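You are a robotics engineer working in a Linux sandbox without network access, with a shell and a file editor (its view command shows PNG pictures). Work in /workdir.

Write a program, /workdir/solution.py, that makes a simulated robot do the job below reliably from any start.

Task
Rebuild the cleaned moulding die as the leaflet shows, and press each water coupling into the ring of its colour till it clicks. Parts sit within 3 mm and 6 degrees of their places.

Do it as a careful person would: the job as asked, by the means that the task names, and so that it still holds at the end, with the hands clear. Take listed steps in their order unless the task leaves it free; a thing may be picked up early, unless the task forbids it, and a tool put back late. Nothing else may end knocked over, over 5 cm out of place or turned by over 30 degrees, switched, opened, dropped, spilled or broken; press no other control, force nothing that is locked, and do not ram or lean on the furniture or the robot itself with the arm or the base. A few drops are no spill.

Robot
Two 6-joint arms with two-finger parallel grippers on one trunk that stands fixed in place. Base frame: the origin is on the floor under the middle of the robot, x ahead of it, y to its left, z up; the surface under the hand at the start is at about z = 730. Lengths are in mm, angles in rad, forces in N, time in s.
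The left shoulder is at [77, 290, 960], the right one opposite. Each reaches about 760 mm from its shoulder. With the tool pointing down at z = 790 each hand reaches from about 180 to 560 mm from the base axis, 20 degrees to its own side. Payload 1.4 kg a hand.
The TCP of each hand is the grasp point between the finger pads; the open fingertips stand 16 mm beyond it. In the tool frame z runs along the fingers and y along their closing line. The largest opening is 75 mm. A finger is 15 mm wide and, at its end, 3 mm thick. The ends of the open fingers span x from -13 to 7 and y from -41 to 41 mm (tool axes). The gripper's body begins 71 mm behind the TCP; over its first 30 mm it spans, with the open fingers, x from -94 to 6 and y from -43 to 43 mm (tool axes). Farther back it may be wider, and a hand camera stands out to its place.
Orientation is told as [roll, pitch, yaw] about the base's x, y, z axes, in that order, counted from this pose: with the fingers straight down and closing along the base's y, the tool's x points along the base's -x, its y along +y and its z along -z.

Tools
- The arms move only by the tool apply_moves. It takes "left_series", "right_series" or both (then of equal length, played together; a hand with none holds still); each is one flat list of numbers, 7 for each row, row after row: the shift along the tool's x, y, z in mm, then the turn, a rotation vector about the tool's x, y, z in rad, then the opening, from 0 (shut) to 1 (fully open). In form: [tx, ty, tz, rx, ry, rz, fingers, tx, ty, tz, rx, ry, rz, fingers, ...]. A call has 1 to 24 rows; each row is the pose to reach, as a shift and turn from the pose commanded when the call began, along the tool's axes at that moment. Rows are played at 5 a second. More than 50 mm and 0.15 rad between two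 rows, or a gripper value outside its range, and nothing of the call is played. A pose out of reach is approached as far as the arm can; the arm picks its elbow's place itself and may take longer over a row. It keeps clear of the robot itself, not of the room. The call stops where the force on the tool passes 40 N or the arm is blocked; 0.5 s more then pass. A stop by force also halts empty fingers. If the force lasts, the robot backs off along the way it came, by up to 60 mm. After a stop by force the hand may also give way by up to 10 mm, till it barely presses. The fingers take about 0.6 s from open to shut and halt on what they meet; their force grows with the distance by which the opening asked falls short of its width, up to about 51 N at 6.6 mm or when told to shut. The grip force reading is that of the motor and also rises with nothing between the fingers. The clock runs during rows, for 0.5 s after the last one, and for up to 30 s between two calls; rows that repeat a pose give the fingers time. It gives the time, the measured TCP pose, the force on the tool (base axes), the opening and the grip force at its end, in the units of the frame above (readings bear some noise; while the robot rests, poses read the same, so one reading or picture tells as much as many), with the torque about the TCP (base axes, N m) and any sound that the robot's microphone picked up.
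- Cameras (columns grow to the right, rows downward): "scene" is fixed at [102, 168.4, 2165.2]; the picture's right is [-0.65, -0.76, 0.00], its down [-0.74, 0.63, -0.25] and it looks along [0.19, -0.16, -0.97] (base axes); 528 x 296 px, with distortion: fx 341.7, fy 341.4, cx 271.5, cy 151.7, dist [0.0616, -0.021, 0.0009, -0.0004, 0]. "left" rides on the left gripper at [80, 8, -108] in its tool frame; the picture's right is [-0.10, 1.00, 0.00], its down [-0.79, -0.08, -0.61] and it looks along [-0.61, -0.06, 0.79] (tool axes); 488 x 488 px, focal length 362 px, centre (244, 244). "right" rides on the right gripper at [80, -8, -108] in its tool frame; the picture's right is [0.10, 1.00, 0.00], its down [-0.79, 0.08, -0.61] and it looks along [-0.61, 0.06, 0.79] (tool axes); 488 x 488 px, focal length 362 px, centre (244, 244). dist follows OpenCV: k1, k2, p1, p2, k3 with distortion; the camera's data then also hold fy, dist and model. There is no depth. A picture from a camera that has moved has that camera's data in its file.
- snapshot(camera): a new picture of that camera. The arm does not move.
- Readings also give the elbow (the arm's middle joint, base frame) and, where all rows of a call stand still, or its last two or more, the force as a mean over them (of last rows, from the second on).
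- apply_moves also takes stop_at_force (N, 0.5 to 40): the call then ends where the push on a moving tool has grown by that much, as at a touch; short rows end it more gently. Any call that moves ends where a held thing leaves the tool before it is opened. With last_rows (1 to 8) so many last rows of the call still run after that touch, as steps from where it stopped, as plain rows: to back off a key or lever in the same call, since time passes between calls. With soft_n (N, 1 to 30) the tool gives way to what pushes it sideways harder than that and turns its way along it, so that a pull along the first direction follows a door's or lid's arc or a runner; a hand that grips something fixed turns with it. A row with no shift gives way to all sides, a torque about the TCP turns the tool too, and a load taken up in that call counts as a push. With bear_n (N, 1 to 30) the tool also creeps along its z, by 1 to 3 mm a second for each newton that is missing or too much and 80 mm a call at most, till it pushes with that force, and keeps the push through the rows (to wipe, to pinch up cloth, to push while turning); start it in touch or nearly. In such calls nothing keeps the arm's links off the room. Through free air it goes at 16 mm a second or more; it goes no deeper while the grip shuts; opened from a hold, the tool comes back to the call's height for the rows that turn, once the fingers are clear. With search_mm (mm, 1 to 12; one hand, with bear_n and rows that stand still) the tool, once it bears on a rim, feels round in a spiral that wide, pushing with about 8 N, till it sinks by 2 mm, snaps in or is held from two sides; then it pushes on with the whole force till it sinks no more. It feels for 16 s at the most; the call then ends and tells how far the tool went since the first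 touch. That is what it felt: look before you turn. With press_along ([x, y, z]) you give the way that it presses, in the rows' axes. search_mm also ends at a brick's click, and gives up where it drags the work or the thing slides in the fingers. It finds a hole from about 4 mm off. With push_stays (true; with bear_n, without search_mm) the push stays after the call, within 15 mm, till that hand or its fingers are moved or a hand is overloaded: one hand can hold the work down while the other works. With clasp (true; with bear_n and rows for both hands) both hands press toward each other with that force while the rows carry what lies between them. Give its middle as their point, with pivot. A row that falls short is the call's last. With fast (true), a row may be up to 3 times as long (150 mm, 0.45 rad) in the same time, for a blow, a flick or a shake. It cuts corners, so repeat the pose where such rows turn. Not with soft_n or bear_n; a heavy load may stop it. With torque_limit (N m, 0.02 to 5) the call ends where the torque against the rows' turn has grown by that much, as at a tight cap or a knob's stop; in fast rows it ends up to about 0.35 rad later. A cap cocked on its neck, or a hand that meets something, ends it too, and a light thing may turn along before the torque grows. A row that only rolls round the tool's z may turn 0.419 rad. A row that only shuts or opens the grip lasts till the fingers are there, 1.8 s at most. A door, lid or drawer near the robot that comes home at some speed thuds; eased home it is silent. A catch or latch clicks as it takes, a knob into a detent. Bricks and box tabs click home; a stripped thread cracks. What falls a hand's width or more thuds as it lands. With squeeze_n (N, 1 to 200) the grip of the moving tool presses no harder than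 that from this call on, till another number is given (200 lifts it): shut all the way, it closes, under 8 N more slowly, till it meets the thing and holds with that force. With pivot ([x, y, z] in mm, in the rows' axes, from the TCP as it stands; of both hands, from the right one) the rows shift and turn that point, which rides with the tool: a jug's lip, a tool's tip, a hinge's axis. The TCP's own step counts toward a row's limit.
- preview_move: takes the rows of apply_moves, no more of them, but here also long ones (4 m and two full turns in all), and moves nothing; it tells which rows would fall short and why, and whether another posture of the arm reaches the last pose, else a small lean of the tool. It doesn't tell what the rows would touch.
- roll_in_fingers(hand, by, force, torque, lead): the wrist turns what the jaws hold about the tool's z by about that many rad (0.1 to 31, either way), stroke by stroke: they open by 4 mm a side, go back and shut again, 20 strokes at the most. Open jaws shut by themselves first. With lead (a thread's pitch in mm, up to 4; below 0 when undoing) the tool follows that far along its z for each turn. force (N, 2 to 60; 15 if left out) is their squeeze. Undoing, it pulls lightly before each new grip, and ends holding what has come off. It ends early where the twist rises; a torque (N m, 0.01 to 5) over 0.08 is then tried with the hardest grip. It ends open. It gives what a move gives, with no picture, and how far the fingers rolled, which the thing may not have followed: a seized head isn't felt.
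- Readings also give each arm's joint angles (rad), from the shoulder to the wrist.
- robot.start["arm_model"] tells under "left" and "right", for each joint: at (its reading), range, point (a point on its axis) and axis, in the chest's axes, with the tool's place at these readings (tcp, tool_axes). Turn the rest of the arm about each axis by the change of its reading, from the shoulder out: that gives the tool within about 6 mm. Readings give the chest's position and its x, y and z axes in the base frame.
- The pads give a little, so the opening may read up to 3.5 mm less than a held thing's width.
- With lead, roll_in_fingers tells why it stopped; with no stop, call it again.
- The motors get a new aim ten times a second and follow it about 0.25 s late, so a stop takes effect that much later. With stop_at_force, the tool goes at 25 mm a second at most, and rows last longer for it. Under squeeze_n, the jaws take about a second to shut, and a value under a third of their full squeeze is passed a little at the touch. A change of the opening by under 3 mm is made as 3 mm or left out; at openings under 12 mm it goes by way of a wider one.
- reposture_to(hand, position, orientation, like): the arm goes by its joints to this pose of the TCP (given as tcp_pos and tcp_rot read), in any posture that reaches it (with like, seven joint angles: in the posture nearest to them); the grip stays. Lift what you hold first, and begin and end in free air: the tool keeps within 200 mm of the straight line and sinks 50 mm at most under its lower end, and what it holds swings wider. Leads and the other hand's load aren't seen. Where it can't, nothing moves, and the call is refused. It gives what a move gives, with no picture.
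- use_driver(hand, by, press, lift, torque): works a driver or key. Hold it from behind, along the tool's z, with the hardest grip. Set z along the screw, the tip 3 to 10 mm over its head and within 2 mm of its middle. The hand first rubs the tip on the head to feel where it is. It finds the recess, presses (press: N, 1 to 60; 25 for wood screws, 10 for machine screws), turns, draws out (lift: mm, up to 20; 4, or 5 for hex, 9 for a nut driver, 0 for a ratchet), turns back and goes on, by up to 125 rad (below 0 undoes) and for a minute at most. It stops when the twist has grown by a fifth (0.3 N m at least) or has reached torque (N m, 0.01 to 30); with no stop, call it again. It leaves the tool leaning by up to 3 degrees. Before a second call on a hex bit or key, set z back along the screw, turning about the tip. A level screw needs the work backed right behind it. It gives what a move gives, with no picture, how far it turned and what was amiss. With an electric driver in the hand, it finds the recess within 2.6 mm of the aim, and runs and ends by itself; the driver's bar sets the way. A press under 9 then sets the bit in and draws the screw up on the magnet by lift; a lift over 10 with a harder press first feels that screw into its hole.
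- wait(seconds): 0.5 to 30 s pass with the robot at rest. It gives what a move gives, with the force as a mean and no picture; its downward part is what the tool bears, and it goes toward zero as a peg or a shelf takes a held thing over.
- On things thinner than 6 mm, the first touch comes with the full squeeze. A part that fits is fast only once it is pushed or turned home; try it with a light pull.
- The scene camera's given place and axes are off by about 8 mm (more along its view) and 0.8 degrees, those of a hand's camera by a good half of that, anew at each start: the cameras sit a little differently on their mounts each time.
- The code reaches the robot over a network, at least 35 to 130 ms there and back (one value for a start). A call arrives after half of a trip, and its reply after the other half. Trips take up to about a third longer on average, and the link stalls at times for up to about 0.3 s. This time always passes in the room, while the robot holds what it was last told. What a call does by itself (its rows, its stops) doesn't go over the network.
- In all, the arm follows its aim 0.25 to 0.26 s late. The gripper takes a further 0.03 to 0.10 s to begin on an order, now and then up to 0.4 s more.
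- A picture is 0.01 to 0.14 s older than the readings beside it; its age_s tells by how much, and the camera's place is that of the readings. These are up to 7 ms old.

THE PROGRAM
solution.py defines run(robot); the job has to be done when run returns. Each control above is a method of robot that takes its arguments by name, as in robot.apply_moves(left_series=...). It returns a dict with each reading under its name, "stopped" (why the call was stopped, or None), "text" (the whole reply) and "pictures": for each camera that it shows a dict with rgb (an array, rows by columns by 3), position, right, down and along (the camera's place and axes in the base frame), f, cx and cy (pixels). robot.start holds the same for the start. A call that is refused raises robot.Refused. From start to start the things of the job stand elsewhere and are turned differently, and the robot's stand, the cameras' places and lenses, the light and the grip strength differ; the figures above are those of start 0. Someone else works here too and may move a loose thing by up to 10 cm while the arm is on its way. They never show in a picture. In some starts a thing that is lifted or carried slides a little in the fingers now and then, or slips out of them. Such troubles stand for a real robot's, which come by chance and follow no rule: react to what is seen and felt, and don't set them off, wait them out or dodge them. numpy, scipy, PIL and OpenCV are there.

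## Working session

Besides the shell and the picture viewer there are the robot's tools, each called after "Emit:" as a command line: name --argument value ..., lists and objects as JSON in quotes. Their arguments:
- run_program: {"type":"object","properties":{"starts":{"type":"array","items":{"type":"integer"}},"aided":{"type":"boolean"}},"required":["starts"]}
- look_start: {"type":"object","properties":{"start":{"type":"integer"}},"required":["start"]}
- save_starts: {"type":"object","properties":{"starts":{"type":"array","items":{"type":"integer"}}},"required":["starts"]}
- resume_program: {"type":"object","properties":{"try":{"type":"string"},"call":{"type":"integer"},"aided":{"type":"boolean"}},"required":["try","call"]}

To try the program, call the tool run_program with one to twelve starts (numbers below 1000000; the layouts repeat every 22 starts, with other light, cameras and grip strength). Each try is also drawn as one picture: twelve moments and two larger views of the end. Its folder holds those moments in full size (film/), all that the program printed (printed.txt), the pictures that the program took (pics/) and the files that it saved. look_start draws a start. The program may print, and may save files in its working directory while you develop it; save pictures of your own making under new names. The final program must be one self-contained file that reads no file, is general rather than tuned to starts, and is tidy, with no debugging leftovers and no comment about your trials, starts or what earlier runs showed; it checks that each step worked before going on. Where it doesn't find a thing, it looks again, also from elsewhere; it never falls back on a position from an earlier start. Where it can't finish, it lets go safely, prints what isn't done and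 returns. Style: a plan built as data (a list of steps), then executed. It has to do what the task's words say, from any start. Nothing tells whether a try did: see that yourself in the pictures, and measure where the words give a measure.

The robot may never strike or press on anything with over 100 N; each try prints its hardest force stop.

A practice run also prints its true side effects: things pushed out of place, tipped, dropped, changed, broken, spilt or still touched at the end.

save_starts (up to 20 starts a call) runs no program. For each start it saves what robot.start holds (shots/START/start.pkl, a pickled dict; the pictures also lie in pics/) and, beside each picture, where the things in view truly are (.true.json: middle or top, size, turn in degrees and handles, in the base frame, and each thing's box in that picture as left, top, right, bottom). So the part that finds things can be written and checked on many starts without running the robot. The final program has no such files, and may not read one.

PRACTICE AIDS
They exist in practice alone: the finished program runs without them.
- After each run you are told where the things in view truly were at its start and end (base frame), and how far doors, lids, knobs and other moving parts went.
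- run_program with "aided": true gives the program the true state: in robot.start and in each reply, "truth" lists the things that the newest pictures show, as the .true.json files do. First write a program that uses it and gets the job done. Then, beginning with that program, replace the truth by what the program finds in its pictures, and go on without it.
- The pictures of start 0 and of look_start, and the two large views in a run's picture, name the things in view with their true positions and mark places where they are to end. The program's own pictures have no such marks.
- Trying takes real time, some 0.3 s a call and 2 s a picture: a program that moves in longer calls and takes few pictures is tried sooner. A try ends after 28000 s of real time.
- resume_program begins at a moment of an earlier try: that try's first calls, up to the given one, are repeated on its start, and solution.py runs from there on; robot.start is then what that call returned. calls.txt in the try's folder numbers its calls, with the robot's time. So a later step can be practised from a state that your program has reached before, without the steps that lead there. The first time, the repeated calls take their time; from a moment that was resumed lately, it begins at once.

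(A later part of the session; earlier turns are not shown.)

```bash
cd /workdir; cat src/a_geom.py src/b_arm.py src/c_solids.py src/d_bench.py src/e_hand.py
```

```text
import contextlib
import functools
import itertools
import re
from collections import Counter
from dataclasses import dataclass

import cv2
import numpy as np
from scipy.optimize import least_squares
from scipy.spatial.transform import Rotation

# ----------------------------------------------------------------- geometry
# Frames are 4 x 4 matrices; most helpers also take stacks of them.

EX, EY, EZ = np.eye(3)
DOWN = np.diag([-1.0, 1.0, -1.0])


def norm(v):
    return np.linalg.norm(v, axis=-1)


def unit(v):
    v = np.asarray(v, float)
    return v / np.maximum(norm(v), 1e-12)[..., None]


def cross(a, b):
    a, b = np.asarray(a), np.asarray(b)
    return a[..., [1, 2, 0]] * b[..., [2, 0, 1]] - a[..., [2, 0, 1]] * b[..., [1, 2, 0]]


def wrap(angle, period=2 * np.pi):
    return (angle + period / 2) % period - period / 2


def turn(w):
    """Rotation matrix of a rotation vector."""
    w = np.asarray(w, float)
    if w.ndim == 1:
        return cv2.Rodrigues(w)[0]
    return Rotation.from_rotvec(w.reshape(-1, 3)).as_matrix().reshape(w.shape + (3,))


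def about(axis, angle):
    return turn(np.asarray(angle, float)[..., None] * axis)


def turn_of(R):
    """Rotation vector of a rotation matrix."""
    return Rotation.from_matrix(R).as_rotvec()


def frame(R=np.eye(3), p=(0, 0, 0)):
    R, p = np.asarray(R), np.asarray(p)
    T = np.zeros(np.broadcast_shapes(R.shape[:-2], p.shape[:-1]) + (4, 4))
    T[..., :3, :3], T[..., :3, 3], T[..., 3, 3] = R, p, 1
    return T


def inv(T):
    R = np.swapaxes(T[..., :3, :3], -1, -2)
    return frame(R, -(R @ T[..., :3, 3:])[..., 0])


def apply(T, points):
    """Points given in T's axes, in outer axes."""
    points = np.asarray(points, float)
    offset = T[..., :3, 3] if T.ndim == 2 or points.ndim == 1 else T[..., None, :3, 3]
    return points @ np.swapaxes(T[..., :3, :3], -1, -2) + offset


def nudged(T, x):
    """T shifted by x[:3] and turned by x[3:] about its own origin, both in outer axes."""
    return frame(turn(x[..., 3:6]) @ T[..., :3, :3], T[..., :3, 3] + x[..., :3])


def shifted(T, d):
    return frame(T[..., :3, :3], T[..., :3, 3] + d)


def difference(A, B):
    """The nudge that takes B to A."""
    spin = turn_of(A[..., :3, :3] @ np.swapaxes(B[..., :3, :3], -1, -2))
    return np.concatenate([A[..., :3, 3] - B[..., :3, 3], spin], -1)


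def nearest_rotation(M):
    u, _, v = np.linalg.svd(M)
    return u @ v


def swing(a, b):
    """The least rotation that takes direction a to direction b."""
    axis = cross(a, b)
    return about(unit(axis) if norm(axis) > 1e-9 else unit(cross(a, [0.3, 0.9, 0.1])), np.arctan2(norm(axis), a @ b))


def tool_axes(heading, lean=0.0, roll=0.0):
    """Fingers down, the camera looking along heading; lean swings the fingertips forward."""
    return about(EZ, heading) @ about(-EY, lean) @ about(EX, roll) @ DOWN


def combinations(*ranges):
    """Every combination of the values, as one flat array for each range."""
    return [a.ravel() for a in np.meshgrid(*ranges, indexing="ij")]


# --------------------------------------------------------------- kinematics

JOINTS = [0, 1, 3, 4, 5, 6]
STIFFNESS = np.array([80.0, 80.0, 80.0, 10.0, 10.0, 10.0])     # N m / rad
OPENING = 75.0


class Chain:
    """An arm as its motors read it, in the base frame."""

    def __init__(self, start, side):
        model = start["arm_model"][side]
        chest = frame(nearest_rotation(np.array(start["chest axes"], float).T), start["chest position"])
        self.at = np.array(model["at"])[JOINTS]
        self.low, self.high = np.array(model["range"])[JOINTS].T
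        self.points = apply(chest, np.array(model["point"])[JOINTS])
        self.axes = unit(np.array(model["axis"])[JOINTS]) @ chest[:3, :3].T
        self.tool = chest @ frame(nearest_rotation(np.array(model["tool_axes"]).T), model["tcp"])
        tool, points, axes = self.links(np.array([0, 0, np.pi / 2, np.pi / 2, np.pi / 2, 0]))
        self.sign = -np.sign(axes[0, 2])
        self.shoulder = np.r_[points[0, :2], points[1, 2]]
        self.offset, self.upper = points[1, 0] - points[0, 0], points[2, 2] - points[1, 2]
        forearm = points[3] - points[2]
        self.fore, self.crook = norm(forearm), np.arctan2(forearm[2], forearm[0])
        self.drop = points[3, 2] - points[4, 2]
        self.wrist = apply(inv(tool), points[3] - self.drop * EZ)

    def links(self, q):
        """The tool's frame, and a point and a direction for each joint's axis."""
        T, points, axes = frame(p=0 * q[..., :3]), [], []
        for i, (point, axis) in enumerate(zip(self.points, self.axes)):
            points.append(apply(T, point))
            axes.append(T[..., :3, :3] @ axis)
            R = T[..., :3, :3] @ about(axis, q[..., i] - self.at[i])
            T = frame(R, points[-1] - R @ point)
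        return T @ self.tool, np.stack(points, -2), np.stack(axes, -2)

    def forward(self, q):
        return self.links(q)[0]

    def levers(self, q, point):
        """How a point of the tool moves for each radian of each joint."""
        T, points, axes = self.links(q)
        return cross(axes, apply(T, point)[..., None, :] - points)

    def give(self, q, point):
        """How far (rad) the joints give under a newton that hangs on a point of the tool."""
        return self.levers(q, point)[..., 2] * 1e-3 / STIFFNESS

    def inverse(self, T):
        """Joint angles for a tool frame (elbow up); out of reach the elbow comes out stretched."""
        wrist = apply(T, self.wrist) - self.shoulder
        azimuth = np.arctan2(wrist[..., 1], wrist[..., 0])
        M = about(-EZ, azimuth) @ T[..., :3, :3] @ DOWN
        pitch, side = np.arctan2(M[..., 0, 2], M[..., 2, 2]), -np.arcsin(np.clip(M[..., 1, 2], -1, 1))
        out = norm(wrist[..., :2]) - self.offset + self.drop * np.sin(pitch)
        up = wrist[..., 2] + self.drop * np.cos(pitch)
        bend = (out ** 2 + up ** 2 - self.upper ** 2 - self.fore ** 2) / (2 * self.upper * self.fore)
        bend = np.arccos(np.clip(bend, -1, 1))
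        lift = np.arctan2(out, up) - np.arctan2(self.fore * np.sin(bend), self.upper + self.fore * np.cos(bend))
        elbow = bend + self.crook
        return np.stack([-self.sign * azimuth, lift, elbow, pitch + np.pi - lift - elbow,
                         np.pi / 2 + self.sign * side, self.sign * np.arctan2(M[..., 1, 0], M[..., 1, 1])], -1)

    def margin(self, q):
        """How far (rad) a posture is from the nearest end of a joint or from a stretched elbow."""
        ends = np.minimum(q - self.low, self.high - q).min(-1)
        return np.minimum(ends, (q[..., 2] - self.crook - 0.3) / 2)

    def weight_torques(self, q):
        """Rough gravity torques (N m); they bend the joints beyond what the motors read."""
        T, points, axes = self.links(q)
        weights = np.array([0, 1.5, 1.0, 0.5, 0.4, 0.7])[:, None] * 9.81e-3
        middles = np.concatenate([(points[..., :-1, :] + points[..., 1:, :]) / 2, apply(T, [[-35, 0, -100]])], -2)
        outer = np.triu(np.ones((6, 6)))
        return (cross(outer @ (weights * middles) - outer @ weights * points, -EZ) * axes).sum(-1)


class Calibration:
    """Where tool and camera truly are for given joint readings, learnt from pictures of the die.

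    Unknowns: joint offsets, the place of the arm's foot, the camera's mount, sag and play.
    The readings are zeroed at a middle pose, so joint offsets do not shift the tool there.
    """

    SPREAD = np.r_[0.01, 0.015, 0.015, 0.1, 0.04, 0.05, 25, 25, 4, 0.012, 0.015, 0.03, [6.0] * 3, [0.007] * 3,
                   1e-4, 0.001, 0.002, 0.005, 0.007, 0.003, [0.0008] * 6]
    USUAL = 1e-3 * np.r_[np.zeros(18), 0, 0.5, 1.1, 7, 17, 0.2, -2.2, -0.7, -0.3, -0.4, -0.6, -0.4]

    def __init__(self, chain, mount, base):
        self.chain, self.nominal, self.base = chain, mount, base
        middle = chain.inverse(frame(DOWN, [390, chain.shoulder[1], 790]))
        self.zeroing = chain.levers(middle, np.zeros(3)).T
        self.x = self.USUAL
        self.samples, self.mounts = [], []
        self.local = np.eye(4)      # what the latest picture adds to the model, for the moves that follow it

    def foot(self, x):
        middle = frame(p=self.chain.points[0])
        return self.base @ nudged(middle, x[6:12]) @ inv(middle)

    def mount(self, x=None):
        return nudged(self.nominal, (self.x if x is None else x)[12:18])

    def model(self, q, trend, torques, x):
        bent = q + x[:6] + x[18:24] * torques + x[24:30] * trend
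        return self.foot(x) @ shifted(self.chain.forward(bent), -self.zeroing @ x[:6])

    def tool(self, q, trend=0.0):
        return self.local @ self.model(q, trend, self.chain.weight_torques(q), self.x)

    def joints(self, tool):
        """The readings at which the tool truly stands at this frame."""
        true = inv(self.local @ self.foot(self.x)) @ tool
        q = self.chain.inverse(shifted(true, self.zeroing @ self.x[:6])) - self.x[:6]
        return q - self.x[18:24] * self.chain.weight_torques(q)

    def margin(self, tool):
        """The joints' room (rad) at this frame: both the true angles and the readings need it."""
        true = inv(self.foot(self.x)) @ tool
        read = self.chain.inverse(shifted(true, self.zeroing @ self.x[:6])) - self.x[:6]
        return np.minimum(self.chain.margin(self.chain.inverse(true)), self.chain.margin(read))

    def learn(self, q, trend, camera, covariance):
        """Adds a measured camera frame with the covariance of its nudge."""
        slack = np.eye(6)
        slack[:3, 3:] = -np.cross(np.eye(3), 150 * camera[:3, 2]).T
        noise = covariance + slack @ np.diag([0.35] * 3 + [0.0013] * 3) ** 2 @ slack.T
        self.samples.append((q, trend, camera, np.linalg.inv(np.linalg.cholesky(noise))))
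        self.fit()

    def learn_mount(self, mount, covariance):
        """Adds a measured frame of the camera on the tool."""
        noise = covariance + np.diag([0.15] * 3 + [0.001] * 3) ** 2
        self.mounts.append((mount, np.linalg.inv(np.linalg.cholesky(noise))))
        self.fit()

    def fit(self):
        q, trend, cameras, whiten = (np.array(column) for column in zip(*self.samples))
        torques = self.chain.weight_torques(q)

        def misfit(z):
            x = self.USUAL + z * self.SPREAD
            misses = whiten @ difference(self.model(q, trend, torques, x) @ self.mount(x), cameras)[..., None]
            rows = np.concatenate([misses.ravel()] + [w @ difference(self.mount(x), m) for m, w in self.mounts])
            return np.r_[rows / (1 + (rows / 4) ** 2) ** 0.25, z]

        z = least_squares(misfit, (self.x - self.USUAL) / self.SPREAD, max_nfev=15, ftol=1e-4).x
        self.x = self.USUAL + z * self.SPREAD


# ------------------------------------------------------------------- shapes
# A shape's origin is its middle and its z points up when it is fitted.
# An outline is a pair of arrays: points on edges, and the edges' directions there.

def rectangle(x, y, z, length, width, pitch=5.0):
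    points, tangents = [], []
    for along, across, a, b in ((EX, EY, length, width), (EY, EX, width, length)):
        n = max(3, int(a / pitch))
        t = ((np.arange(n) + 0.5) / n - 0.5) * (a - 2)
        for sign in (-1, 1):
            points.append([x, y, z] + t[:, None] * along + sign * b / 2 * across)
            tangents.append(np.tile(along, (n, 1)))
    return np.vstack(points), np.vstack(tangents)


def circle(x, y, z, r, n=16):
    a = np.arange(n) * 2 * np.pi / n
    return np.c_[x + r * np.cos(a), y + r * np.sin(a), z + 0 * a], np.c_[-np.sin(a), np.cos(a), 0 * a]


def line(a, b, pitch):
    a, b = np.asarray(a, float), np.asarray(b, float)
    n = max(1, round(norm(b - a) / pitch))
    return a + (np.arange(n)[:, None] + 0.5) / n * (b - a), np.tile(unit(b - a), (n, 1))


def joined(outlines):
    return tuple(np.concatenate(column) for column in zip(*outlines))


def steps(low, high, pitch):
    return np.linspace(low, high, max(2, int(np.ceil(abs(high - low) / pitch)) + 1))


class Box:
    """A block; holes are (x, y, radius) in its top, and its lower edges may be chamfered."""

    def __init__(self, size, colour, holes=(), chamfer=0.0):
        self.half, self.holes = np.array(size) / 2, holes
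        self.height, self.reach = size[2], norm(self.half)
        x, y, z = self.half
        levels = [(0, z), (0, chamfer - z)] + [(chamfer, -z)] * (chamfer > 0)
        rims = np.array([[[a * (x - inset), b * (y - inset), level] for a, b in ((1, 1), (1, -1), (-1, -1), (-1, 1))]
                         for inset, level in levels])
        pairs = [(rim[i - 1], rim[i]) for rim in rims for i in range(4)] + list(zip(rims[0], rims[1]))
        pitch = max(3.0, max(size) / 25)
        self.edges = joined([line(a, b, pitch) for a, b in pairs] + [circle(a, b, z, r, 12) for a, b, r in holes])
        self.corners = rims.reshape(-1, 3)
        sides = [EX, EY, -EX, -EY]
        self.normals = unit(sides + [EZ, -EZ] + [side - EZ for side in sides] * (chamfer > 0))
        self.offsets = (self.corners @ self.normals.T).max(0)
        points = np.column_stack(combinations(*[np.linspace(2.5 - h, h - 2.5, n) for h, n in zip(self.half, (4, 4, 3))]))
        self.core = points, [colour] * len(points)
        points = np.column_stack(combinations(*[(-h - 4, -0.6 * h, 0.6 * h, h + 4) for h in self.half]))
        points = points[(np.abs(points) > self.half).sum(1) == 1]
        self.halo = points, [colour] * len(points)

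    def distance(self, points):
        beyond = np.abs(points) - self.half
        return norm(np.maximum(beyond, 0)) + np.minimum(beyond.max(-1), 0)

    def span(self, origins, rays, shrink=0.0):
        """Where rays enter and leave the block, in multiples of their length."""
        closing = rays @ self.normals.T
        closing = np.where(np.abs(closing) < 1e-9, 1e-9, closing)
        meeting = (self.offsets - shrink - origins @ self.normals.T) / closing
        return np.where(closing < 0, meeting, -np.inf).max(-1), np.where(closing > 0, meeting, np.inf).min(-1)

    def hides(self, eye, points):
        enter, leave = self.span(points, eye - points, 0.1)
        return (enter < leave) & (leave > 0) & (enter < 1)

    def outline(self, eye):
        points, tangents = self.edges
        seen = ~self.hides(eye, points)
        return points[seen], tangents[seen]

    def skin(self, pitch):
        faces = []
        for i in range(3):
            ranges = [(-h, h) if j == i else steps(-h, h, pitch) for j, h in enumerate(self.half)]
            faces.append(np.column_stack(combinations(*ranges)))
        return np.vstack(faces)


class Turned:
    """A round part; its profile lists (height, radius, colour from there on) from the bottom up.

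    A blunt rim shows only where it is seen against the background.
    """

    def __init__(self, profile, bore=0.0):
        self.height = profile[-1][0]
        self.z = np.array([p[0] for p in profile]) - self.height / 2 + 1e-6 * np.arange(len(profile))
        self.r = np.array([p[1] for p in profile], float)
        self.colours = [p[2] for p in profile[:-1]]
        self.reach = np.hypot(self.z, self.r).max()
        self.half = np.array([self.r.max(), self.r.max(), self.height / 2])
        rims = [circle(0, 0, z, r, int(8 + 1.6 * r)) for z, r in zip(self.z, self.r)]
        bores = [circle(0, 0, z, bore, 10) for z in self.z[[0, -1]] if bore]
        self.edges = joined(rims + bores)
        slopes = np.arctan2(np.diff(self.r), np.diff(self.z))
        blunt = np.r_[False, np.abs(np.diff(slopes)) < 0.5, [False] * (1 + len(bores))]
        self.blunt = np.repeat(blunt, [len(points) for points, _ in rims + bores])
        flanks = [line([r0, 0, z0], [r1, 0, z1], 2.0)
                  for z0, z1, r0, r1 in zip(self.z, self.z[1:], self.r, self.r[1:]) if z1 - z0 > 1.5]
        self.flanks = joined(flanks)
        self.corners = joined([circle(0, 0, z, r, 32) for z, r in zip(self.z, self.r)])[0]
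        levels = np.linspace(2 - self.half[2], self.half[2] - 2, 12)
        points = joined([circle(0, 0, z, 0.8 * self.radius(z) - 1.8, 4) for z in levels])[0]
        self.core = self.painted(points)
        self.beyond = joined([circle(0, 0, z + 5 * np.sign(z), 2, 3) for z in self.z[[0, -1]]])[0]
        self.halo = self.painted(np.vstack([circle(0, 0, z, self.radius(z) + 3.5, 5)[0] for z in levels] + [self.beyond]))

    def painted(self, points):
        return points, [self.colours[i - 1] for i in np.searchsorted(self.z[:-1], points[:, 2]).clip(1)]

    def radius(self, z):
        return np.interp(z, self.z, self.r)

    def distance(self, points):
        ends = np.abs(points[..., 2]) - self.height / 2
        return np.maximum(norm(points[..., :2]) - self.radius(points[..., 2]), ends)

    def hides(self, eye, points):
        rays = unit(eye - points)
        middle = -(points * rays).sum(-1)
        room = self.reach ** 2 + middle ** 2 - (points ** 2).sum(-1)
        near = (room > 0) & (middle > -np.sqrt(np.abs(room)))
        root = np.sqrt(room[near])
        first, last = np.maximum(middle[near] - root, 0), middle[near] + root
        along = first[:, None] + (last - first)[:, None] * np.linspace(0.1, 1, 20) ** 1.5
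        hidden = np.zeros(len(points), bool)
        hidden[near] = (self.distance(points[near, None] + along[..., None] * rays[near, None]) < -0.15).any(1)
        return hidden

    def outline(self, eye):
        (r, _, z), (dr, _, dz) = self.flanks[0].T, self.flanks[1].T
        cosine = (r + dr / dz * (eye[2] - z)) / max(norm(eye[:2]), 1e-6)
        shown = ~self.blunt | ((unit(self.edges[0] * [1, 1, 0]) * unit(eye - self.edges[0])).sum(1) < 0.2)
        pieces, grazed = [[column[shown] for column in self.edges]], np.abs(cosine) < 0.98
        for sign in (-1, 1):
            angle = np.arctan2(eye[1], eye[0]) + sign * np.arccos(np.clip(cosine, -1, 1))
            c, s = np.cos(angle), np.sin(angle)
            pieces.append((np.c_[r * c, r * s, z][grazed], np.c_[dr * c, dr * s, dz][grazed]))
        points, tangents = joined(pieces)
        seen = ~self.hides(eye, points)
        return points[seen], tangents[seen]

    def skin(self, pitch):
        path = np.c_[np.r_[0, self.r, 0], self.z[[0, *range(len(self.z)), -1]]]
        rings = np.vstack([a + steps(0, 1, pitch / norm(b - a))[:, None] * (b - a) for a, b in zip(path, path[1:])])
        return np.vstack([circle(0, 0, z, r, int(2 * np.pi * r / pitch) + 3)[0] for r, z in rings])


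class Thing:
    """A shape at a place in the world."""

    def __init__(self, shape, pose, name=""):
        self.shape, self.pose, self.name = shape, pose, name
        self.merit, self.examined = 0.0, False      # how well pictures bear the pose out; whether close ones did
        self.wobble = 0.012                             # rad, by which it may lean otherwise than its pose says

    @property
    def middle(self):
        return self.pose[:3, 3]

    def distance(self, points):
        return self.shape.distance(apply(inv(self.pose), points))

    def hides(self, eye, points):
        back = inv(self.pose)
        return self.shape.hides(apply(back, eye), apply(back, points))

    def outline(self, eye):
        points, tangents = self.shape.outline(apply(inv(self.pose), eye))
        return apply(self.pose, points), tangents @ self.pose[:3, :3].T


class Heights:
    """How high things stand, seen from above in cells of a millimetre."""

    CORNER, SIZE = np.array([-340, -720]), np.array([780, 1440])

    def __init__(self, cells):
        self.cells = cells

    @classmethod
    def table(cls):
        cells = np.full(cls.SIZE, TABLE, np.float32)
        cells[:TABLE_FRONT - 6 - cls.CORNER[0]] -= 20
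        return cls(cells)

    @classmethod
    def grid(cls):
        """The cells' x as a column and their y as a row."""
        return cls.CORNER[0] + np.arange(cls.SIZE[0])[:, None], cls.CORNER[1] + np.arange(cls.SIZE[1])

    @classmethod
    def index(cls, points):
        cell = np.clip(np.rint(points[..., :2] - cls.CORNER).astype(int), 0, cls.SIZE - 1)
        return cell[..., 0], cell[..., 1]

    def at(self, points):
        return self.cells[self.index(points)]

    def plus(self, things):
        cells = self.cells.copy()
        for thing in things:
            if isinstance(thing.shape, Turned):
                points = apply(thing.pose, thing.shape.skin(0.7))
                np.maximum.at(cells, self.index(points), points[:, 2])
                continue
            corners = np.rint(apply(thing.pose, thing.shape.corners))
            x, y = combinations(*[np.arange(c.min(), c.max() + 1) for c in corners.T[:2]])
            points = np.c_[x, y, 0 * x]
            enter, leave = thing.shape.span(apply(inv(thing.pose), points), thing.pose[2, :3], -0.01)
            np.maximum.at(cells, self.index(points[enter < leave]), leave[enter < leave])
        return Heights(cells)

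    def grown(self, radius):
        size = 2 * radius + 1
        kernel = cv2.getStructuringElement(cv2.MORPH_ELLIPSE if radius < 8 else cv2.MORPH_RECT, (size, size))
        return Heights(cv2.dilate(self.cells, kernel))

    def headroom(self, points):
        """How far the lowest of each set of points is above what stands under it."""
        return (points[..., 2] - self.at(points)).min(-1)


# ------------------------------------------------------- the die and its bench
# The world frame is the die's: origin in the middle of its top, x towards the rings, z up.

BENCH_HEIGHT = 730.0
MAT, TABLE, TABLE_FRONT = -35.0, -43.0, -230
RINGS = [("blue", 58, 60), ("red", 58, 20), ("red", 58, -20), ("blue", 58, -60)]
PILLAR_HOLES = [(x, y, 9.3 if x < 0 < y else 7.2) for x in (56, -56) for y in (108, -108)]
ROUND_HOLES = PILLAR_HOLES + [(-54, 0, 6.3)]
POCKETS = [(0, y, 45, 45) for y in (-60, 0, 60)] + [(0, y, 33, 19) for y in (-108, 108)]
MOUTHS = [((x, y), rectangle(x, y, 0, length, width, 4.5)) for x, y, length, width in POCKETS]
MOUTHS += [((x, y), circle(x, y, 0, r)) for x, y, r in ROUND_HOLES]
LABEL = (-61, -54)
PRINTS = [rectangle(*LABEL, 0, 18, 48)[0]] + [circle(x, y, 0, 9)[0] for _, x, y in RINGS]
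LEAFLET_TILT = np.radians(60.3)


def standing(shape, x, y, z, name=""):
    return Thing(shape, frame(p=[x, y, z + shape.height / 2]), name)


DIE = standing(Box((160, 260, 35), "grey"), 0, 0, MAT)
BOARD = standing(Box((319, 840, 8), "mat"), -30, 0, TABLE)
# What looks grey without being in the way: the sticker on the mat, and the floor before the table.
BACKDROPS = [standing(Box((16, 114, 0.2), "grey"), -178, 0, MAT),
             standing(Box((400, 1600, 0.2), "grey"), TABLE_FRONT - 197, 0, TABLE)]
RACKS = [standing(Box((86, 146, 16), "grey", [(x, y, 3.7) for x in (-30, 30) for y in (-60, 0, 60)]), 20, 290, MAT),
         standing(Box((27, 177, 13), "grey", [(0, y, 4.4) for y in (-75, -25, 25, 75)]), -20, -285, MAT),
         standing(Box((30, 30, 19), "grey", [(0, 0, 5.9)]), -105, -215, MAT)]
RACKS += [standing(Box((2 * r + 18, 2 * r + 18, 21), "grey", [(0, 0, r - 0.1)]), 60, y, MAT)
          for y, r in ((-210, 7), (-260, 7), (-310, 9), (-360, 7))]


def bare_bench():
    """The heights of the table, the mat, the racks and the die with its pockets."""
    heights, (xs, ys) = Heights.table().plus([BOARD, DIE] + RACKS), Heights.grid()
    for x, y, length, width in POCKETS:
        heights.cells[(np.abs(xs - x) < length / 2) & (np.abs(ys - y) < width / 2)] = -15
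    for x, y, r in ROUND_HOLES:
        heights.cells[np.hypot(xs - x, ys - y) < r] = -20
    return heights


def over_die(point):
    return DIE.distance(point * [1, 1, 0]) < 1


def die_outline(filled=()):
    """The edges on the die's top, but for those of the places that are filled."""
    free = [edge for at, edge in MOUTHS if all(norm(np.subtract(at, f[:2])) > 8 for f in filled)]
    rings = [circle(x + 0.2, y, 0, 11.25, 20) for _, x, y in RINGS]
    return joined([rectangle(0, 0, 0, 160, 260), rectangle(*LABEL, 0, 18, 48)] + rings + free)


def top_edges(thing):
    x, y, z = thing.middle + thing.shape.half[2] * EZ
    rim = rectangle(x, y, z, *2 * thing.shape.half[:2], 6 + thing.shape.reach / 60)
    return joined([rim] + [circle(x + dx, y + dy, z, r, 12) for dx, dy, r in thing.shape.holes])


def landmarks(filled=()):
    return joined([die_outline(filled)] + [top_edges(thing) for thing in RACKS + [BOARD]])


# ------------------------------------------------------------------ the hand
# In tool axes; y is counted outwards from the pad.

FINGER_EDGE = np.array([[6.7, 24.1, -54.3], [6.7, 6.9, -13.4], [6.7, 3.7, 4.7], [6.7, 2.0, 13.6], [5.5, -0.2, 14.1],
                        [-4.6, -0.25, 14.0], [-17.8, -0.05, 0.4], [-31.0, 0.2, -19.1], [-42.0, 0.0, -44.3]])
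FINGER_TIP, FINGER_FRONT = 15.5, 7.0


def finger_back(z):
    """How far the blade of a finger spreads away from the camera."""
    return np.interp(z, [-44, -39, -28, 0, FINGER_TIP], [-95, -70, -50, -19, -4.5])


def finger_points():
    points = []
    for z in (FINGER_TIP, 10, 3, -6, -17, -28, -39, -44, -55):
        thickness = np.interp(z, [-54, -13, 0, FINGER_TIP], [25, 7.5, 5.2, 3])
        for x in steps(finger_back(z), FINGER_FRONT, np.interp(z, [-44, 3], [15, 6])):
            points += [[x, y, z] for y in (0, thickness)]
    return np.array(points)


FINGER = finger_points()
PALM = np.column_stack(combinations(steps(-104, 14, 15), steps(-55, 55, 14), [-58]))
WRIST = np.column_stack(combinations([-110, -44, 22], [-65, 0, 65], [-110, -180, -250]))


def both_fingers(points, gap):
    return [(points + [0, gap / 2, 0]) * [1, side, 1] for side in (-1, 1)]


def body_points(mount):
    """Points on the outside of the gripper's body and its camera."""
    camera = apply(mount, np.column_stack(combinations([-16, 0, 16], [-16, 0, 16], [4, -28])))
    stalk = np.column_stack(combinations(steps(10, 80, 12), [-12, 12], [-118]))
    return np.vstack([PALM, WRIST, camera, stalk])


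def hand_points(gap, mount):
    return np.vstack(both_fingers(FINGER, gap) + [body_points(mount)])


def swept_points(gap, mount):
    """The hand's points, and points on the way that its fingertips take as they shut."""
    return np.vstack([hand_points(gap, mount), [[1, y, FINGER_TIP] for y in steps(-gap / 2, gap / 2, 12)]])


def finger_outline():
    edge = joined([line(a, b, 1.5) for a, b in zip(FINGER_EDGE, FINGER_EDGE[1:])])
    points, tangents = (column[edge[0][:, 2] > -36] for column in edge)
    return np.vstack(both_fingers(points, OPENING)), np.vstack(both_fingers(tangents, 0))


def hand_cover(gap, front_only):
    """Patches, in tool axes, that together cover what the hand hides from its camera.

    Only the fingers' fronts can hide a part that is between them.
    """
    front = [[FINGER_FRONT, 0, z] for z in (14.3, -54)]
    tip, root = np.vstack([FINGER_EDGE[1:5], front]), np.vstack([FINGER_EDGE[:2], front[1], [7, 0, -13.4]])
    base = [[7, 26, -54], [7, 26, -75], [7, 0, -75], [7, 0, -54], [-20, 0, -75]]
    patches = [tip, root] + ([] if front_only else [np.vstack([FINGER_EDGE[4:], [[-42, 0, -70]], front]), base])
    rail = np.column_stack(combinations([-20, 14], [-70, 70], [-64, -85]))
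    return [side for patch in patches for side in both_fingers(np.array(patch), gap)] + [rail]
```

```bash
cd /workdir && cat src/h_arm.py src/i_look.py src/k_bench.py
```

```text
# -------------------------------------------------------------- moving an arm

ROWS_PER_CALL = 24
FRICTION = 1e-3 * np.array([4, 10.5, 9, 7, 3, 4])       # rad, by which the joints trail their command
TREMBLE = 0.018 * np.array([0.6, 1, -1, 1, 1, 1])       # rad, a little more than the joints stick


class Trouble(Exception):
    """Something did not go as planned."""


class Stopped(Trouble):
    """An arm did not get where it was told to go."""


class Dropped(Trouble):
    """A hand that should hold a part is empty."""


def trunk_room(tools, shoulder):
    """How far the hand, at frames in the base frame, stays from the robot's cross-beam and its own foot."""
    points = apply(tools, [[0, 0, 0], [-44, 0, -70], [-44, 0, -220], [80, 0, -108]])
    beam = np.hypot(np.maximum(points[..., 0] - 145, 0), points[..., 2] - 840) - [72, 96, 126, 48]
    return np.minimum(beam, norm(points[..., :2] - shoulder[:2]) - [135, 160, 150, 100]).min(-1)


def count_near(tools, others, distance, angle):
    """For each frame: how many of the others lie within a distance and an angle of it."""
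    near = [(norm(tools[:, :3, 3] - other[:3, 3]) < distance)
            & ((tools[:, :3, :3] * other[:3, :3]).sum((1, 2)) > 1 + 2 * np.cos(angle)) for other in others]
    return np.sum(near, 0)


class Arm:
    """One arm, moved in world coordinates through its calibration."""

    def __init__(self, robot, side, base):
        self.robot, self.side, self.sign = robot, side, 1 if side == "left" else -1
        self.reply, self.chain = robot.start, Chain(robot.start, side)
        picture = robot.start["pictures"][side]
        self.lens = Lens(picture)
        self.cal = Calibration(self.chain, inv(self.read) @ picture_frame(picture), base)
        self.posture = self.command = self.q            # where the joints should be, and what they are told
        self.trim, self.trend = np.zeros((2, 6))        # what they are told on top, and which way they last went
        self.force, self.point = 0.0, np.zeros(3)       # the upward force (N) that a point of the tool exerts
        self.opening, self.in_step, self.clicks = OPENING, True, 0
        self.refused, self.failed = [], []              # frames that were not reached, and those at which a grip went wrong

    def reading(self, name):
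        return np.array(self.reply[f"{self.side}_{name}"], float)

    @property
    def read(self):
        return frame(Rotation.from_euler("xyz", self.reading("tcp_rot")).as_matrix() @ DOWN, self.reading("tcp_pos"))

    @property
    def q(self):
        return self.chain.inverse(self.read)

    @property
    def gap(self):
        return float(self.reading("finger_gap"))

    @property
    def tool(self):
        return self.cal.tool(self.q, self.trend)

    @property
    def aim(self):
        """Where the tool was last told to be."""
        return self.cal.tool(self.posture)

    @property
    def foot(self):
        return apply(self.cal.foot(self.cal.x), self.chain.shoulder)

    def radial(self, point):
        return np.arctan2(*(point - self.foot).T[1::-1])

    def rows(self, commands):
        moves = inv(self.chain.forward(self.command)) @ self.chain.forward(commands)
        turns = turn_of(moves[:, :3, :3])
        for before, after in zip(turns, turns[1:]):
            if norm(after - before) > np.pi:
                after -= 2 * np.pi * unit(after)
        table = np.c_[moves[:, :3, 3], turns, np.full(len(moves), self.opening / OPENING)]
        return {f"{self.side}_series": table.ravel().tolist()}

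    def send(self, commands):
        """Gives the joints their commands, one a row."""
        while len(commands):
            count = max(1, (np.abs(commands[:ROWS_PER_CALL] - self.command).sum(1) < 2.5).cumprod().sum())
            try:
                self.reply = self.robot.apply_moves(**self.rows(commands[:count]))
            except self.robot.Refused as refusal:
                self.lose_command()
                raise Stopped(f"{self.side} arm: {refusal}") from refusal
            self.command, commands, text = commands[count - 1], commands[count:], self.reply["text"]
            self.clicks += bool(re.search("heard.*(snap|click)", text))
            if self.reply["stopped"] or "out of reach" in text:
                self.lose_command()
                kind = Dropped if "left the tool" in text else Stopped
                raise kind(f"{self.side} arm: {(self.reply['stopped'] or 'out of reach').split(';')[0]}")
            if self.opening == 0 and self.gap < 3:
                self.posture = self.q
                raise Dropped(f"the {self.side} hand is empty")

    def play(self, postures, force=None, shake=None):
        """Goes through postures, one a row, while the force changes evenly.

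        Each joint is told more by what friction and force take from it.
        """
        postures, force = np.asarray(postures), self.force if force is None else force
        trends = np.array(list(itertools.accumulate(np.diff([self.posture, *postures], axis=0) / 0.002,
                                                    lambda trend, step: np.clip(trend + step, -1, 1), initial=self.trend)))
        forces = np.linspace(self.force, force, len(postures) + 1)[1:, None]
        commands = postures + self.trim + forces * self.chain.give(postures, self.point)
        self.force, self.posture, self.trend = force, postures[-1], trends[-1] * (shake is None)
        self.send(commands + (trends[1:] * FRICTION if shake is None else shake))

    def bear(self, force, rows=2):
        """Changes the upward force, where the tool stands."""
        self.play([self.posture] * rows, force)

    def relax(self):
        """Takes off whatever the joints push with."""
        self.posture, self.trend = self.q, np.zeros(6)
        self.bear(0.0)

    def lose_command(self):
        """After the robot has stopped by itself, the measured pose has to stand in for the commanded one."""
        self.posture = self.command = self.q
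        self.force, self.trim, self.trend, self.in_step = 0.0, np.zeros(6), np.zeros(6), False

    def regain_command(self):
        tool = self.chain.forward(self.command)
        with contextlib.suppress(self.robot.Refused):
            self.reply = self.robot.reposture_to(
                hand=self.side, position=tool[:3, 3].tolist(), like=self.reading("joint angles").tolist(),
                orientation=Rotation.from_matrix(tool[:3, :3] @ DOWN).as_euler("xyz").tolist())
            self.in_step = True

    def way(self, start, end, pace):
        """Postures along a line in joint space, at most pace mm apart."""
        ends = self.chain.forward(np.linspace(start, end, 9))
        moves = difference(ends[1:], ends[:-1])
        count = 8 * max(norm(moves[:, :3]).max() / pace, norm(moves[:, 3:]).max() / 0.12)
        return np.linspace(start, end, int(max(count, np.abs(end - start).max() / 0.13)) + 2)[1:]

    def line(self, start, end, pace):
        """Postures along a straight line between two frames."""
        move = difference(end, start)
        count = int(max(norm(move[:3]) / pace, norm(move[3:]) / 0.08)) + 1
        return self.cal.joints(nudged(start, np.arange(1, count + 1)[:, None] / count * move))

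    def slide(self, tool, pace=5.0, force=None):
        """Moves along a straight line."""
        self.play(self.line(self.aim, tool, pace), force)

    def can_follow(self, postures):
        try:
            return "fall short" not in self.robot.preview_move(**self.rows(postures))["text"]
        except self.robot.Refused:
            return False

    def go(self, tool, heights, opening, points):
        """Takes points that ride with the tool over whatever stands in the way to a frame; False if no way is found.

        The fingers take the new opening once the hand has risen.
        """
        if not self.in_step:
            self.regain_command()
        for across in itertools.islice(self.routes(tool, heights, points), 5):
            rising = self.line(self.aim, across[0], 20)
            onward = [rising[-1]]
            for q in self.cal.joints(across[1:]):
                onward += [onward[-1], *self.way(onward[-1], q, 40 if opening else 25)]
            onward += [onward[-1]] * 2 + [*self.line(across[-1], tool, 15)] + [self.cal.joints(tool)] * 2
            postures = np.vstack([rising, onward[1:]])
            if self.can_follow(postures[np.linspace(0, len(postures) - 1, 20).astype(int)]):
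                self.trim = np.zeros(6)
                try:
                    if opening != self.opening:
                        self.play(rising)
                        self.opening, postures = opening, onward
                    self.play(postures)
                    return True
                except Stopped as trouble:
                    print(trouble)
                    break
        self.refused.append(tool)
        return False

    def tremble(self):
        """Comes to rest with a dying shake, which frees the joints from their friction."""
        swings = np.repeat(np.linspace(1, 0, 10) * (-1.0) ** np.arange(10), 2)
        self.play([self.posture] * len(swings), shake=swings[:, None] * TREMBLE)

    def miss(self, point):
        """What a point of the tool lacks of being where it should be."""
        return apply(self.aim, point) - apply(self.tool, point)

    def make_up(self, nudge):
        """Tells the joints that much more from now on."""
        self.trim = self.trim + self.cal.joints(nudged(self.aim, nudge)) - self.cal.joints(self.aim)

    def settle(self, tool, point):
        """Brings a point of the tool to rest where this frame has it."""
        self.slide(tool, 10)
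        for _ in range(3):
            self.tremble()
            if norm(self.miss(point) * [1, 1, 0.2]) < 1.2:
                break
            self.make_up(0.7 * difference(self.aim, self.tool))

    def creep(self, tool, point):
        """Steers a point of the tool down along a straight line in small steps; False if something holds it up."""
        for posture in self.line(self.aim, tool, 3):
            self.play([posture])
            if self.miss(point)[2] < -7:
                return False
            self.make_up(np.r_[np.clip(0.45 * self.miss(point), -1, 1), 0, 0, 0])
        return True

    def approach(self, tool, point, within, back=EZ):
        """Creeps to a frame, and again from a little farther back as long as it ends too far aside."""
        for tries_left in (2, 1, 0):
            if not self.creep(tool, point):
                return False
            if norm(self.miss(point)[:2]) < within or not tries_left:
                return True
            self.slide(shifted(tool, 11 * back))

    def grip(self, opening, rows=3):
        self.opening = float(np.clip(opening, 0, OPENING))
        self.send(np.array([self.command] * rows))

    def look(self):
        picture = self.robot.snapshot(camera=self.side)["pictures"][self.side]
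        mount = self.cal.mount()
        view = View(picture["rgb"], self.lens, self.tool @ mount, self.lens.free(mount, self.gap))
        view.readings = self.q, self.trend
        return view

    def can_reach(self, tools, least=0.05):
        """Whether the joints have room at these frames, the hand is clear of the robot and none was refused."""
        room = trunk_room(inv(self.cal.foot(self.cal.x)) @ tools, self.chain.shoulder)
        good = (self.cal.margin(tools) > least) & (room > 0)
        close = good & (room < 60)
        if close.any():
            good[close] = trunk_room(self.chain.forward(self.cal.joints(tools[close])), self.chain.shoulder) > 0
        return good & (count_near(tools, self.refused, 60, 0.32) == 0) if least > 0 else good

    def ascent(self, tool, level):
        """Frames on the way from this one up to a level: straight up as far as the arm reaches, then drawn in."""
        upright = shifted(tool, steps(0, max(level - tool[2, 3], 0), 5)[:, None] * EZ)
        reached = (self.cal.margin(upright) > 0.01).cumprod().sum()
        if reached == len(upright):
            return upright[-1:]
        drawn = shifted(upright[-1], steps(10, 120, 10)[:, None] * unit((self.foot - tool[:3, 3]) * [1, 1, 0]))
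        return np.array([upright[max(reached - 1, 0)], drawn[(self.cal.margin(drawn) > 0.03).argmax()]])

    def routes(self, tool, heights, points):
        """Yields the frames to pass between rising from here and sinking to a frame, no higher than needed."""
        start, heights = self.aim, heights.grown(8)
        bearing = (self.radial(start[:3, 3]) + self.radial(tool[:3, 3])) / 2
        middle = frame(tool_axes(bearing, 0.15), self.foot + 330 * (turn(bearing * EZ) @ EX))
        for at_ends, level in itertools.product((13, 3, -np.inf), (-20, 5, 30, 50, 70, 90, 110, 135, 160)):
            up, down = self.ascent(start, level), self.ascent(tool, level)[::-1]
            middle[2, 3] = max(level, 100)
            for across in (np.array([*up, *down]), np.array([*up, middle, *down])):
                corners = self.cal.joints(across)
                passed = self.cal.tool(np.linspace(corners[:-1], corners[1:], 50, axis=1))
                room, main = heights.headroom(apply(passed, points)), slice(len(up) - 1, len(passed) + 1 - len(down))
                if (self.can_reach(np.concatenate(passed[main])[3:], 0.0 if at_ends == 13 else -0.05).all()
                        and room[main].min() > 13 and room.min() > at_ends):
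                    yield across


# ---------------------------------------------------------- where to look from

def viewpoints(arm, targets, distances, heights, leans=(-0.25, 0.0, 0.25, 0.5), rolls=(0.0,), room=25):
    """Tool frames in reach and clear of things that put one of the targets before the fingertips."""
    targets = np.atleast_2d(targets)
    index, distance, yaw, lean, roll = combinations(np.arange(len(targets)), distances, np.linspace(-1.5, 1.5, 9), leans, rolls)
    axes, mount = tool_axes(arm.radial(targets[index]) + yaw, lean, roll), arm.cal.mount()
    spot = mount[:3, 3] + distance[:, None] * (mount[:3, :3] @ unit([0, -0.28, 1]))
    tools = frame(axes, targets[index] - (axes @ spot[..., None])[..., 0])
    tools = tools[arm.can_reach(tools, 0.1)]
    return tools[heights.grown(25).headroom(apply(tools, hand_points(OPENING - 30, mount)[::3])) > room]


def sight(arm, tools, points, heights):
    """For each frame and point: how sharply the camera would see it, and from which direction."""
    cameras = tools @ arm.cal.mount()
    local = apply(inv(cameras), points)
    rays = cameras[:, None, :3, 3] - points
    sharp = (sample(arm.lens.free(arm.cal.mount(), OPENING), arm.lens.project(local * [1.08, 1.08, 1])) > 0) * (local[..., 2] > 60)
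    rays, distance = unit(rays), norm(rays)
    for along in (6, 14, 24, 36, 50, 70, 95):
        passing = points + along * rays
        sharp = sharp * (passing[..., 2] > heights.at(passing))
    return sharp * np.clip(rays[..., 2] * 2.5 - 0.5, 0, 1) * 250 / np.maximum(distance, 200), rays


def tour(arm, tools, points, heights, count, earlier=()):
    """Yields frames, one after the other, that add most to seeing the points from many sides."""
    sharp, rays = sight(arm, tools, points, heights)
    worth = sharp.copy()

    def discount(seen, directions):
        alike = np.exp(((rays * directions).sum(-1) - 1) / 0.09)
        worth[:] *= 1 - np.minimum(seen, 1) * (0.35 + 0.6 * alike)

    for view in earlier:
        discount(view.sees(points) * 250 / norm(view.eye - points), unit(view.eye - points))
    for _ in range(min(count, len(tools))):
        travel = np.abs(arm.cal.joints(tools) - arm.posture).max(1)
        best = np.argmax(worth.sum(1) * (1 - 0.06 * travel))
        yield tools[best]
        discount(sharp[best], rays[best])
        worth[best] = 0


# ------------------------------------------------------ keeping track of things

class Bench:
    """What is known of the things on the bench."""

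    def __init__(self, names):
        self.names, self.furniture, self.loose, self.fitted = names, [], [], []
        self.ground = bare_bench()

    def parts(self, without=None):
        return [part for part in self.loose + self.fitted if part is not without]

    def things(self, without=None):
        return [DIE] + RACKS + self.furniture + self.parts(without)

    def heights(self, without=None):
        return self.ground.plus(self.parts(without))

    def room(self, *without):
        return Room(self.ground.plus(self.fitted), [part for part in self.loose if part not in without])

    def missing(self):
        """The names of the parts whose places are not known."""
        return list((Counter(self.names) - Counter(part.name for part in self.loose + self.fitted)).elements())

    def search(self, views, low, high, hints=()):
        """Checks the loose parts in a region against new views, and seeks those that are missing."""
        hints = list(hints)
        for part in [part for part in self.loose if (low < part.middle[:2]).all() and (part.middle[:2] < high).all()]:
            others, trial = self.things(part), Thing(part.shape, part.pose)
            count, share, _ = fit_thing(trial, best_views(views, part, others, 5), others, (3, 2), [1, 1, 1, 0.02, 0.02, 0.04])
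            if 0 < share < 0.45 and count / share > 80:
                self.loose.remove(part)
                hints.append(part)
        if self.missing():
            self.loose += Search(views, self.things(), self.heights(), low, high).find(self.missing(), hints)

    def align(self, view, roughly, blockers):
        """Sets a view's camera right by the landmarks in it: (points matched, covariance)."""
        guess = view.camera
        reaches, spread = ((8, 6, 4, 3, 2, 2), (3.0, 0.01)) if roughly else ((3, 2, 2), (0.7, 0.002))
        count, share, covariance = align_camera(view, landmarks([part.middle for part in self.fitted]), reaches, spread, blockers)
        if count > 60 and share > 0.55:
            return count, covariance
        view.camera = guess
        return 0, None

    def look(self, arm, load=None):
        """Takes a picture, and corrects the arm's calibration by it."""
        arm.cal.local = np.eye(4)
        view, blockers = arm.look(), self.things(load and load.part)
        if load:
            self.align(view, True, blockers + [Thing(load.part.shape, arm.tool @ load.held)])
        else:
            count, covariance = self.align(view, True, blockers)
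            if count:
                arm.cal.learn(*view.readings, view.camera, covariance)
            if count < 150:
                view.camera = arm.tool @ arm.cal.mount()
                self.align(view, False, blockers)
        arm.cal.local = view.camera @ inv(arm.tool @ arm.cal.mount())
        return view

    def confirm(self, part, view, place=None):
        """Whether a view shows a loose part about where it should be; if so, its pose is set right."""
        if place and place.tight:
            turns, shifts, spread = np.eye(3)[None], steps(-1, place.depth, 0.7)[:, None] * EZ, [0.4, 0.4, 2, 0.01, 0.01, 0.02]
        else:
            upright = isinstance(part.shape, Turned) and part.pose[2, 2] > 0.995
            x, y = combinations(steps(-7, 7, 1), steps(-7, 7, 1))
            turns, shifts = about(EZ, [0] if upright else steps(-0.3, 0.3, 0.075)), np.c_[x, y, 0 * x]
            spread = [4, 4, 0.4, part.wobble, part.wobble, 0.1]
        near, far = two_fits(part, view, self.things(part), [(turns, shifts)], spread)
        seen, share = far if far[1] > max(near[1], 0.55) else near
        if share < (0.55 if isinstance(part.shape, Box) else 0.42) or place and place.tight and not place.holds(seen):
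            return False
        part.pose = seen
        return True

    def confirm_turn(self, part, view):
        """Whether a close view agrees with which way round a part is taken to be; a plain mistake is put right."""
        def merit(trial):
            count, share, _ = fit_thing(trial, [view], others, (5, 4, 3, 2, 2), [4, 4, 0.4, part.wobble, part.wobble, 0.1])
            return share * min(1, count / 30) + details(trial, [view], others)

        others = self.things(part)
        trials = [Thing(SHAPES[name], pose, name) for name, pose in [(part.name, part.pose)] + twins(part) if name == part.name]
        leads = np.array([merit(trial) for trial in trials])
        leads -= leads[0]
        if leads.max() > 0.12:
            part.pose = trials[leads.argmax()].pose
        return part.examined or not 0 < leads.max() < 0.12

    def accept(self, name, seat):
        """Whether a part of this name sits at a seat; it then counts as fitted."""
        for part in self.loose:
            if part.name == name and seat.holds(part.pose):
                self.loose.remove(part)
                self.fitted.append(part)
                part.pose = shifted(part.pose, (seat.pose[2, 3] - part.middle[2]) * EZ)
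                return True
        return False


def two_fits(thing, view, others, scans, spread):
    """A fit from the thing's pose, and the best fit from scans over turns and shifts: each (pose, share of edges seen)."""
    fits = []
    for pose in [thing.pose] + [scan(thing, [view], others, turns, shifts) for turns, shifts in scans]:
        trial = Thing(thing.shape, pose)
        count, share, _ = fit_thing(trial, [view], others, (5, 4, 3, 2, 2), spread)
        fits.append((trial.pose, share * min(1, count / 30)))
    return fits[0], max(fits[1:], key=lambda fit: fit[1])


class Load:
    """A part in an arm's hand: its frame in tool axes, and the width at which it is held."""

    def __init__(self, arm, part, held, width):
        self.arm, self.part, self.held, self.width = arm, part, held, width

    @property
    def points(self):
        """Points on the part and on the hand that holds it."""
        return np.vstack([apply(self.held, self.part.shape.skin(6.0)), hand_points(self.width, self.arm.cal.mount())])

    @property
    def tip(self):
        return apply(self.held, -self.part.shape.half[2] * EZ)

    def measure(self, view):
        """Corrects how the part sits between the fingers, as far as a view shows it clearly."""
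        lens, mount, slips = self.arm.lens, self.arm.cal.mount(), steps(-7, 7, 0.7)[:, None]
        close = View(view.rgb, lens, mount, lens.free(mount, self.arm.gap, True))
        across, axis = unit(cross(EY, self.held[:3, 3] - close.eye)), self.held[:3, 2]
        scans = [(about(EY, steps(-0.3, 0.3, 0.05)), slips * across)]
        scans += [(np.eye(3)[None], slips * direction) for direction in (across, axis, cross(EY, axis))]
        near, far = two_fits(Thing(self.part.shape, self.held), close, [], scans, [0.6, 0.4, 0.6, 0.005, 0.012, 0.005])
        if far[1] > max(near[1] + 0.15, min(near[1] + 0.25, 0.62)):
            self.held = far[0]
        elif near[1] > 0.58:
            self.held = near[0]
```

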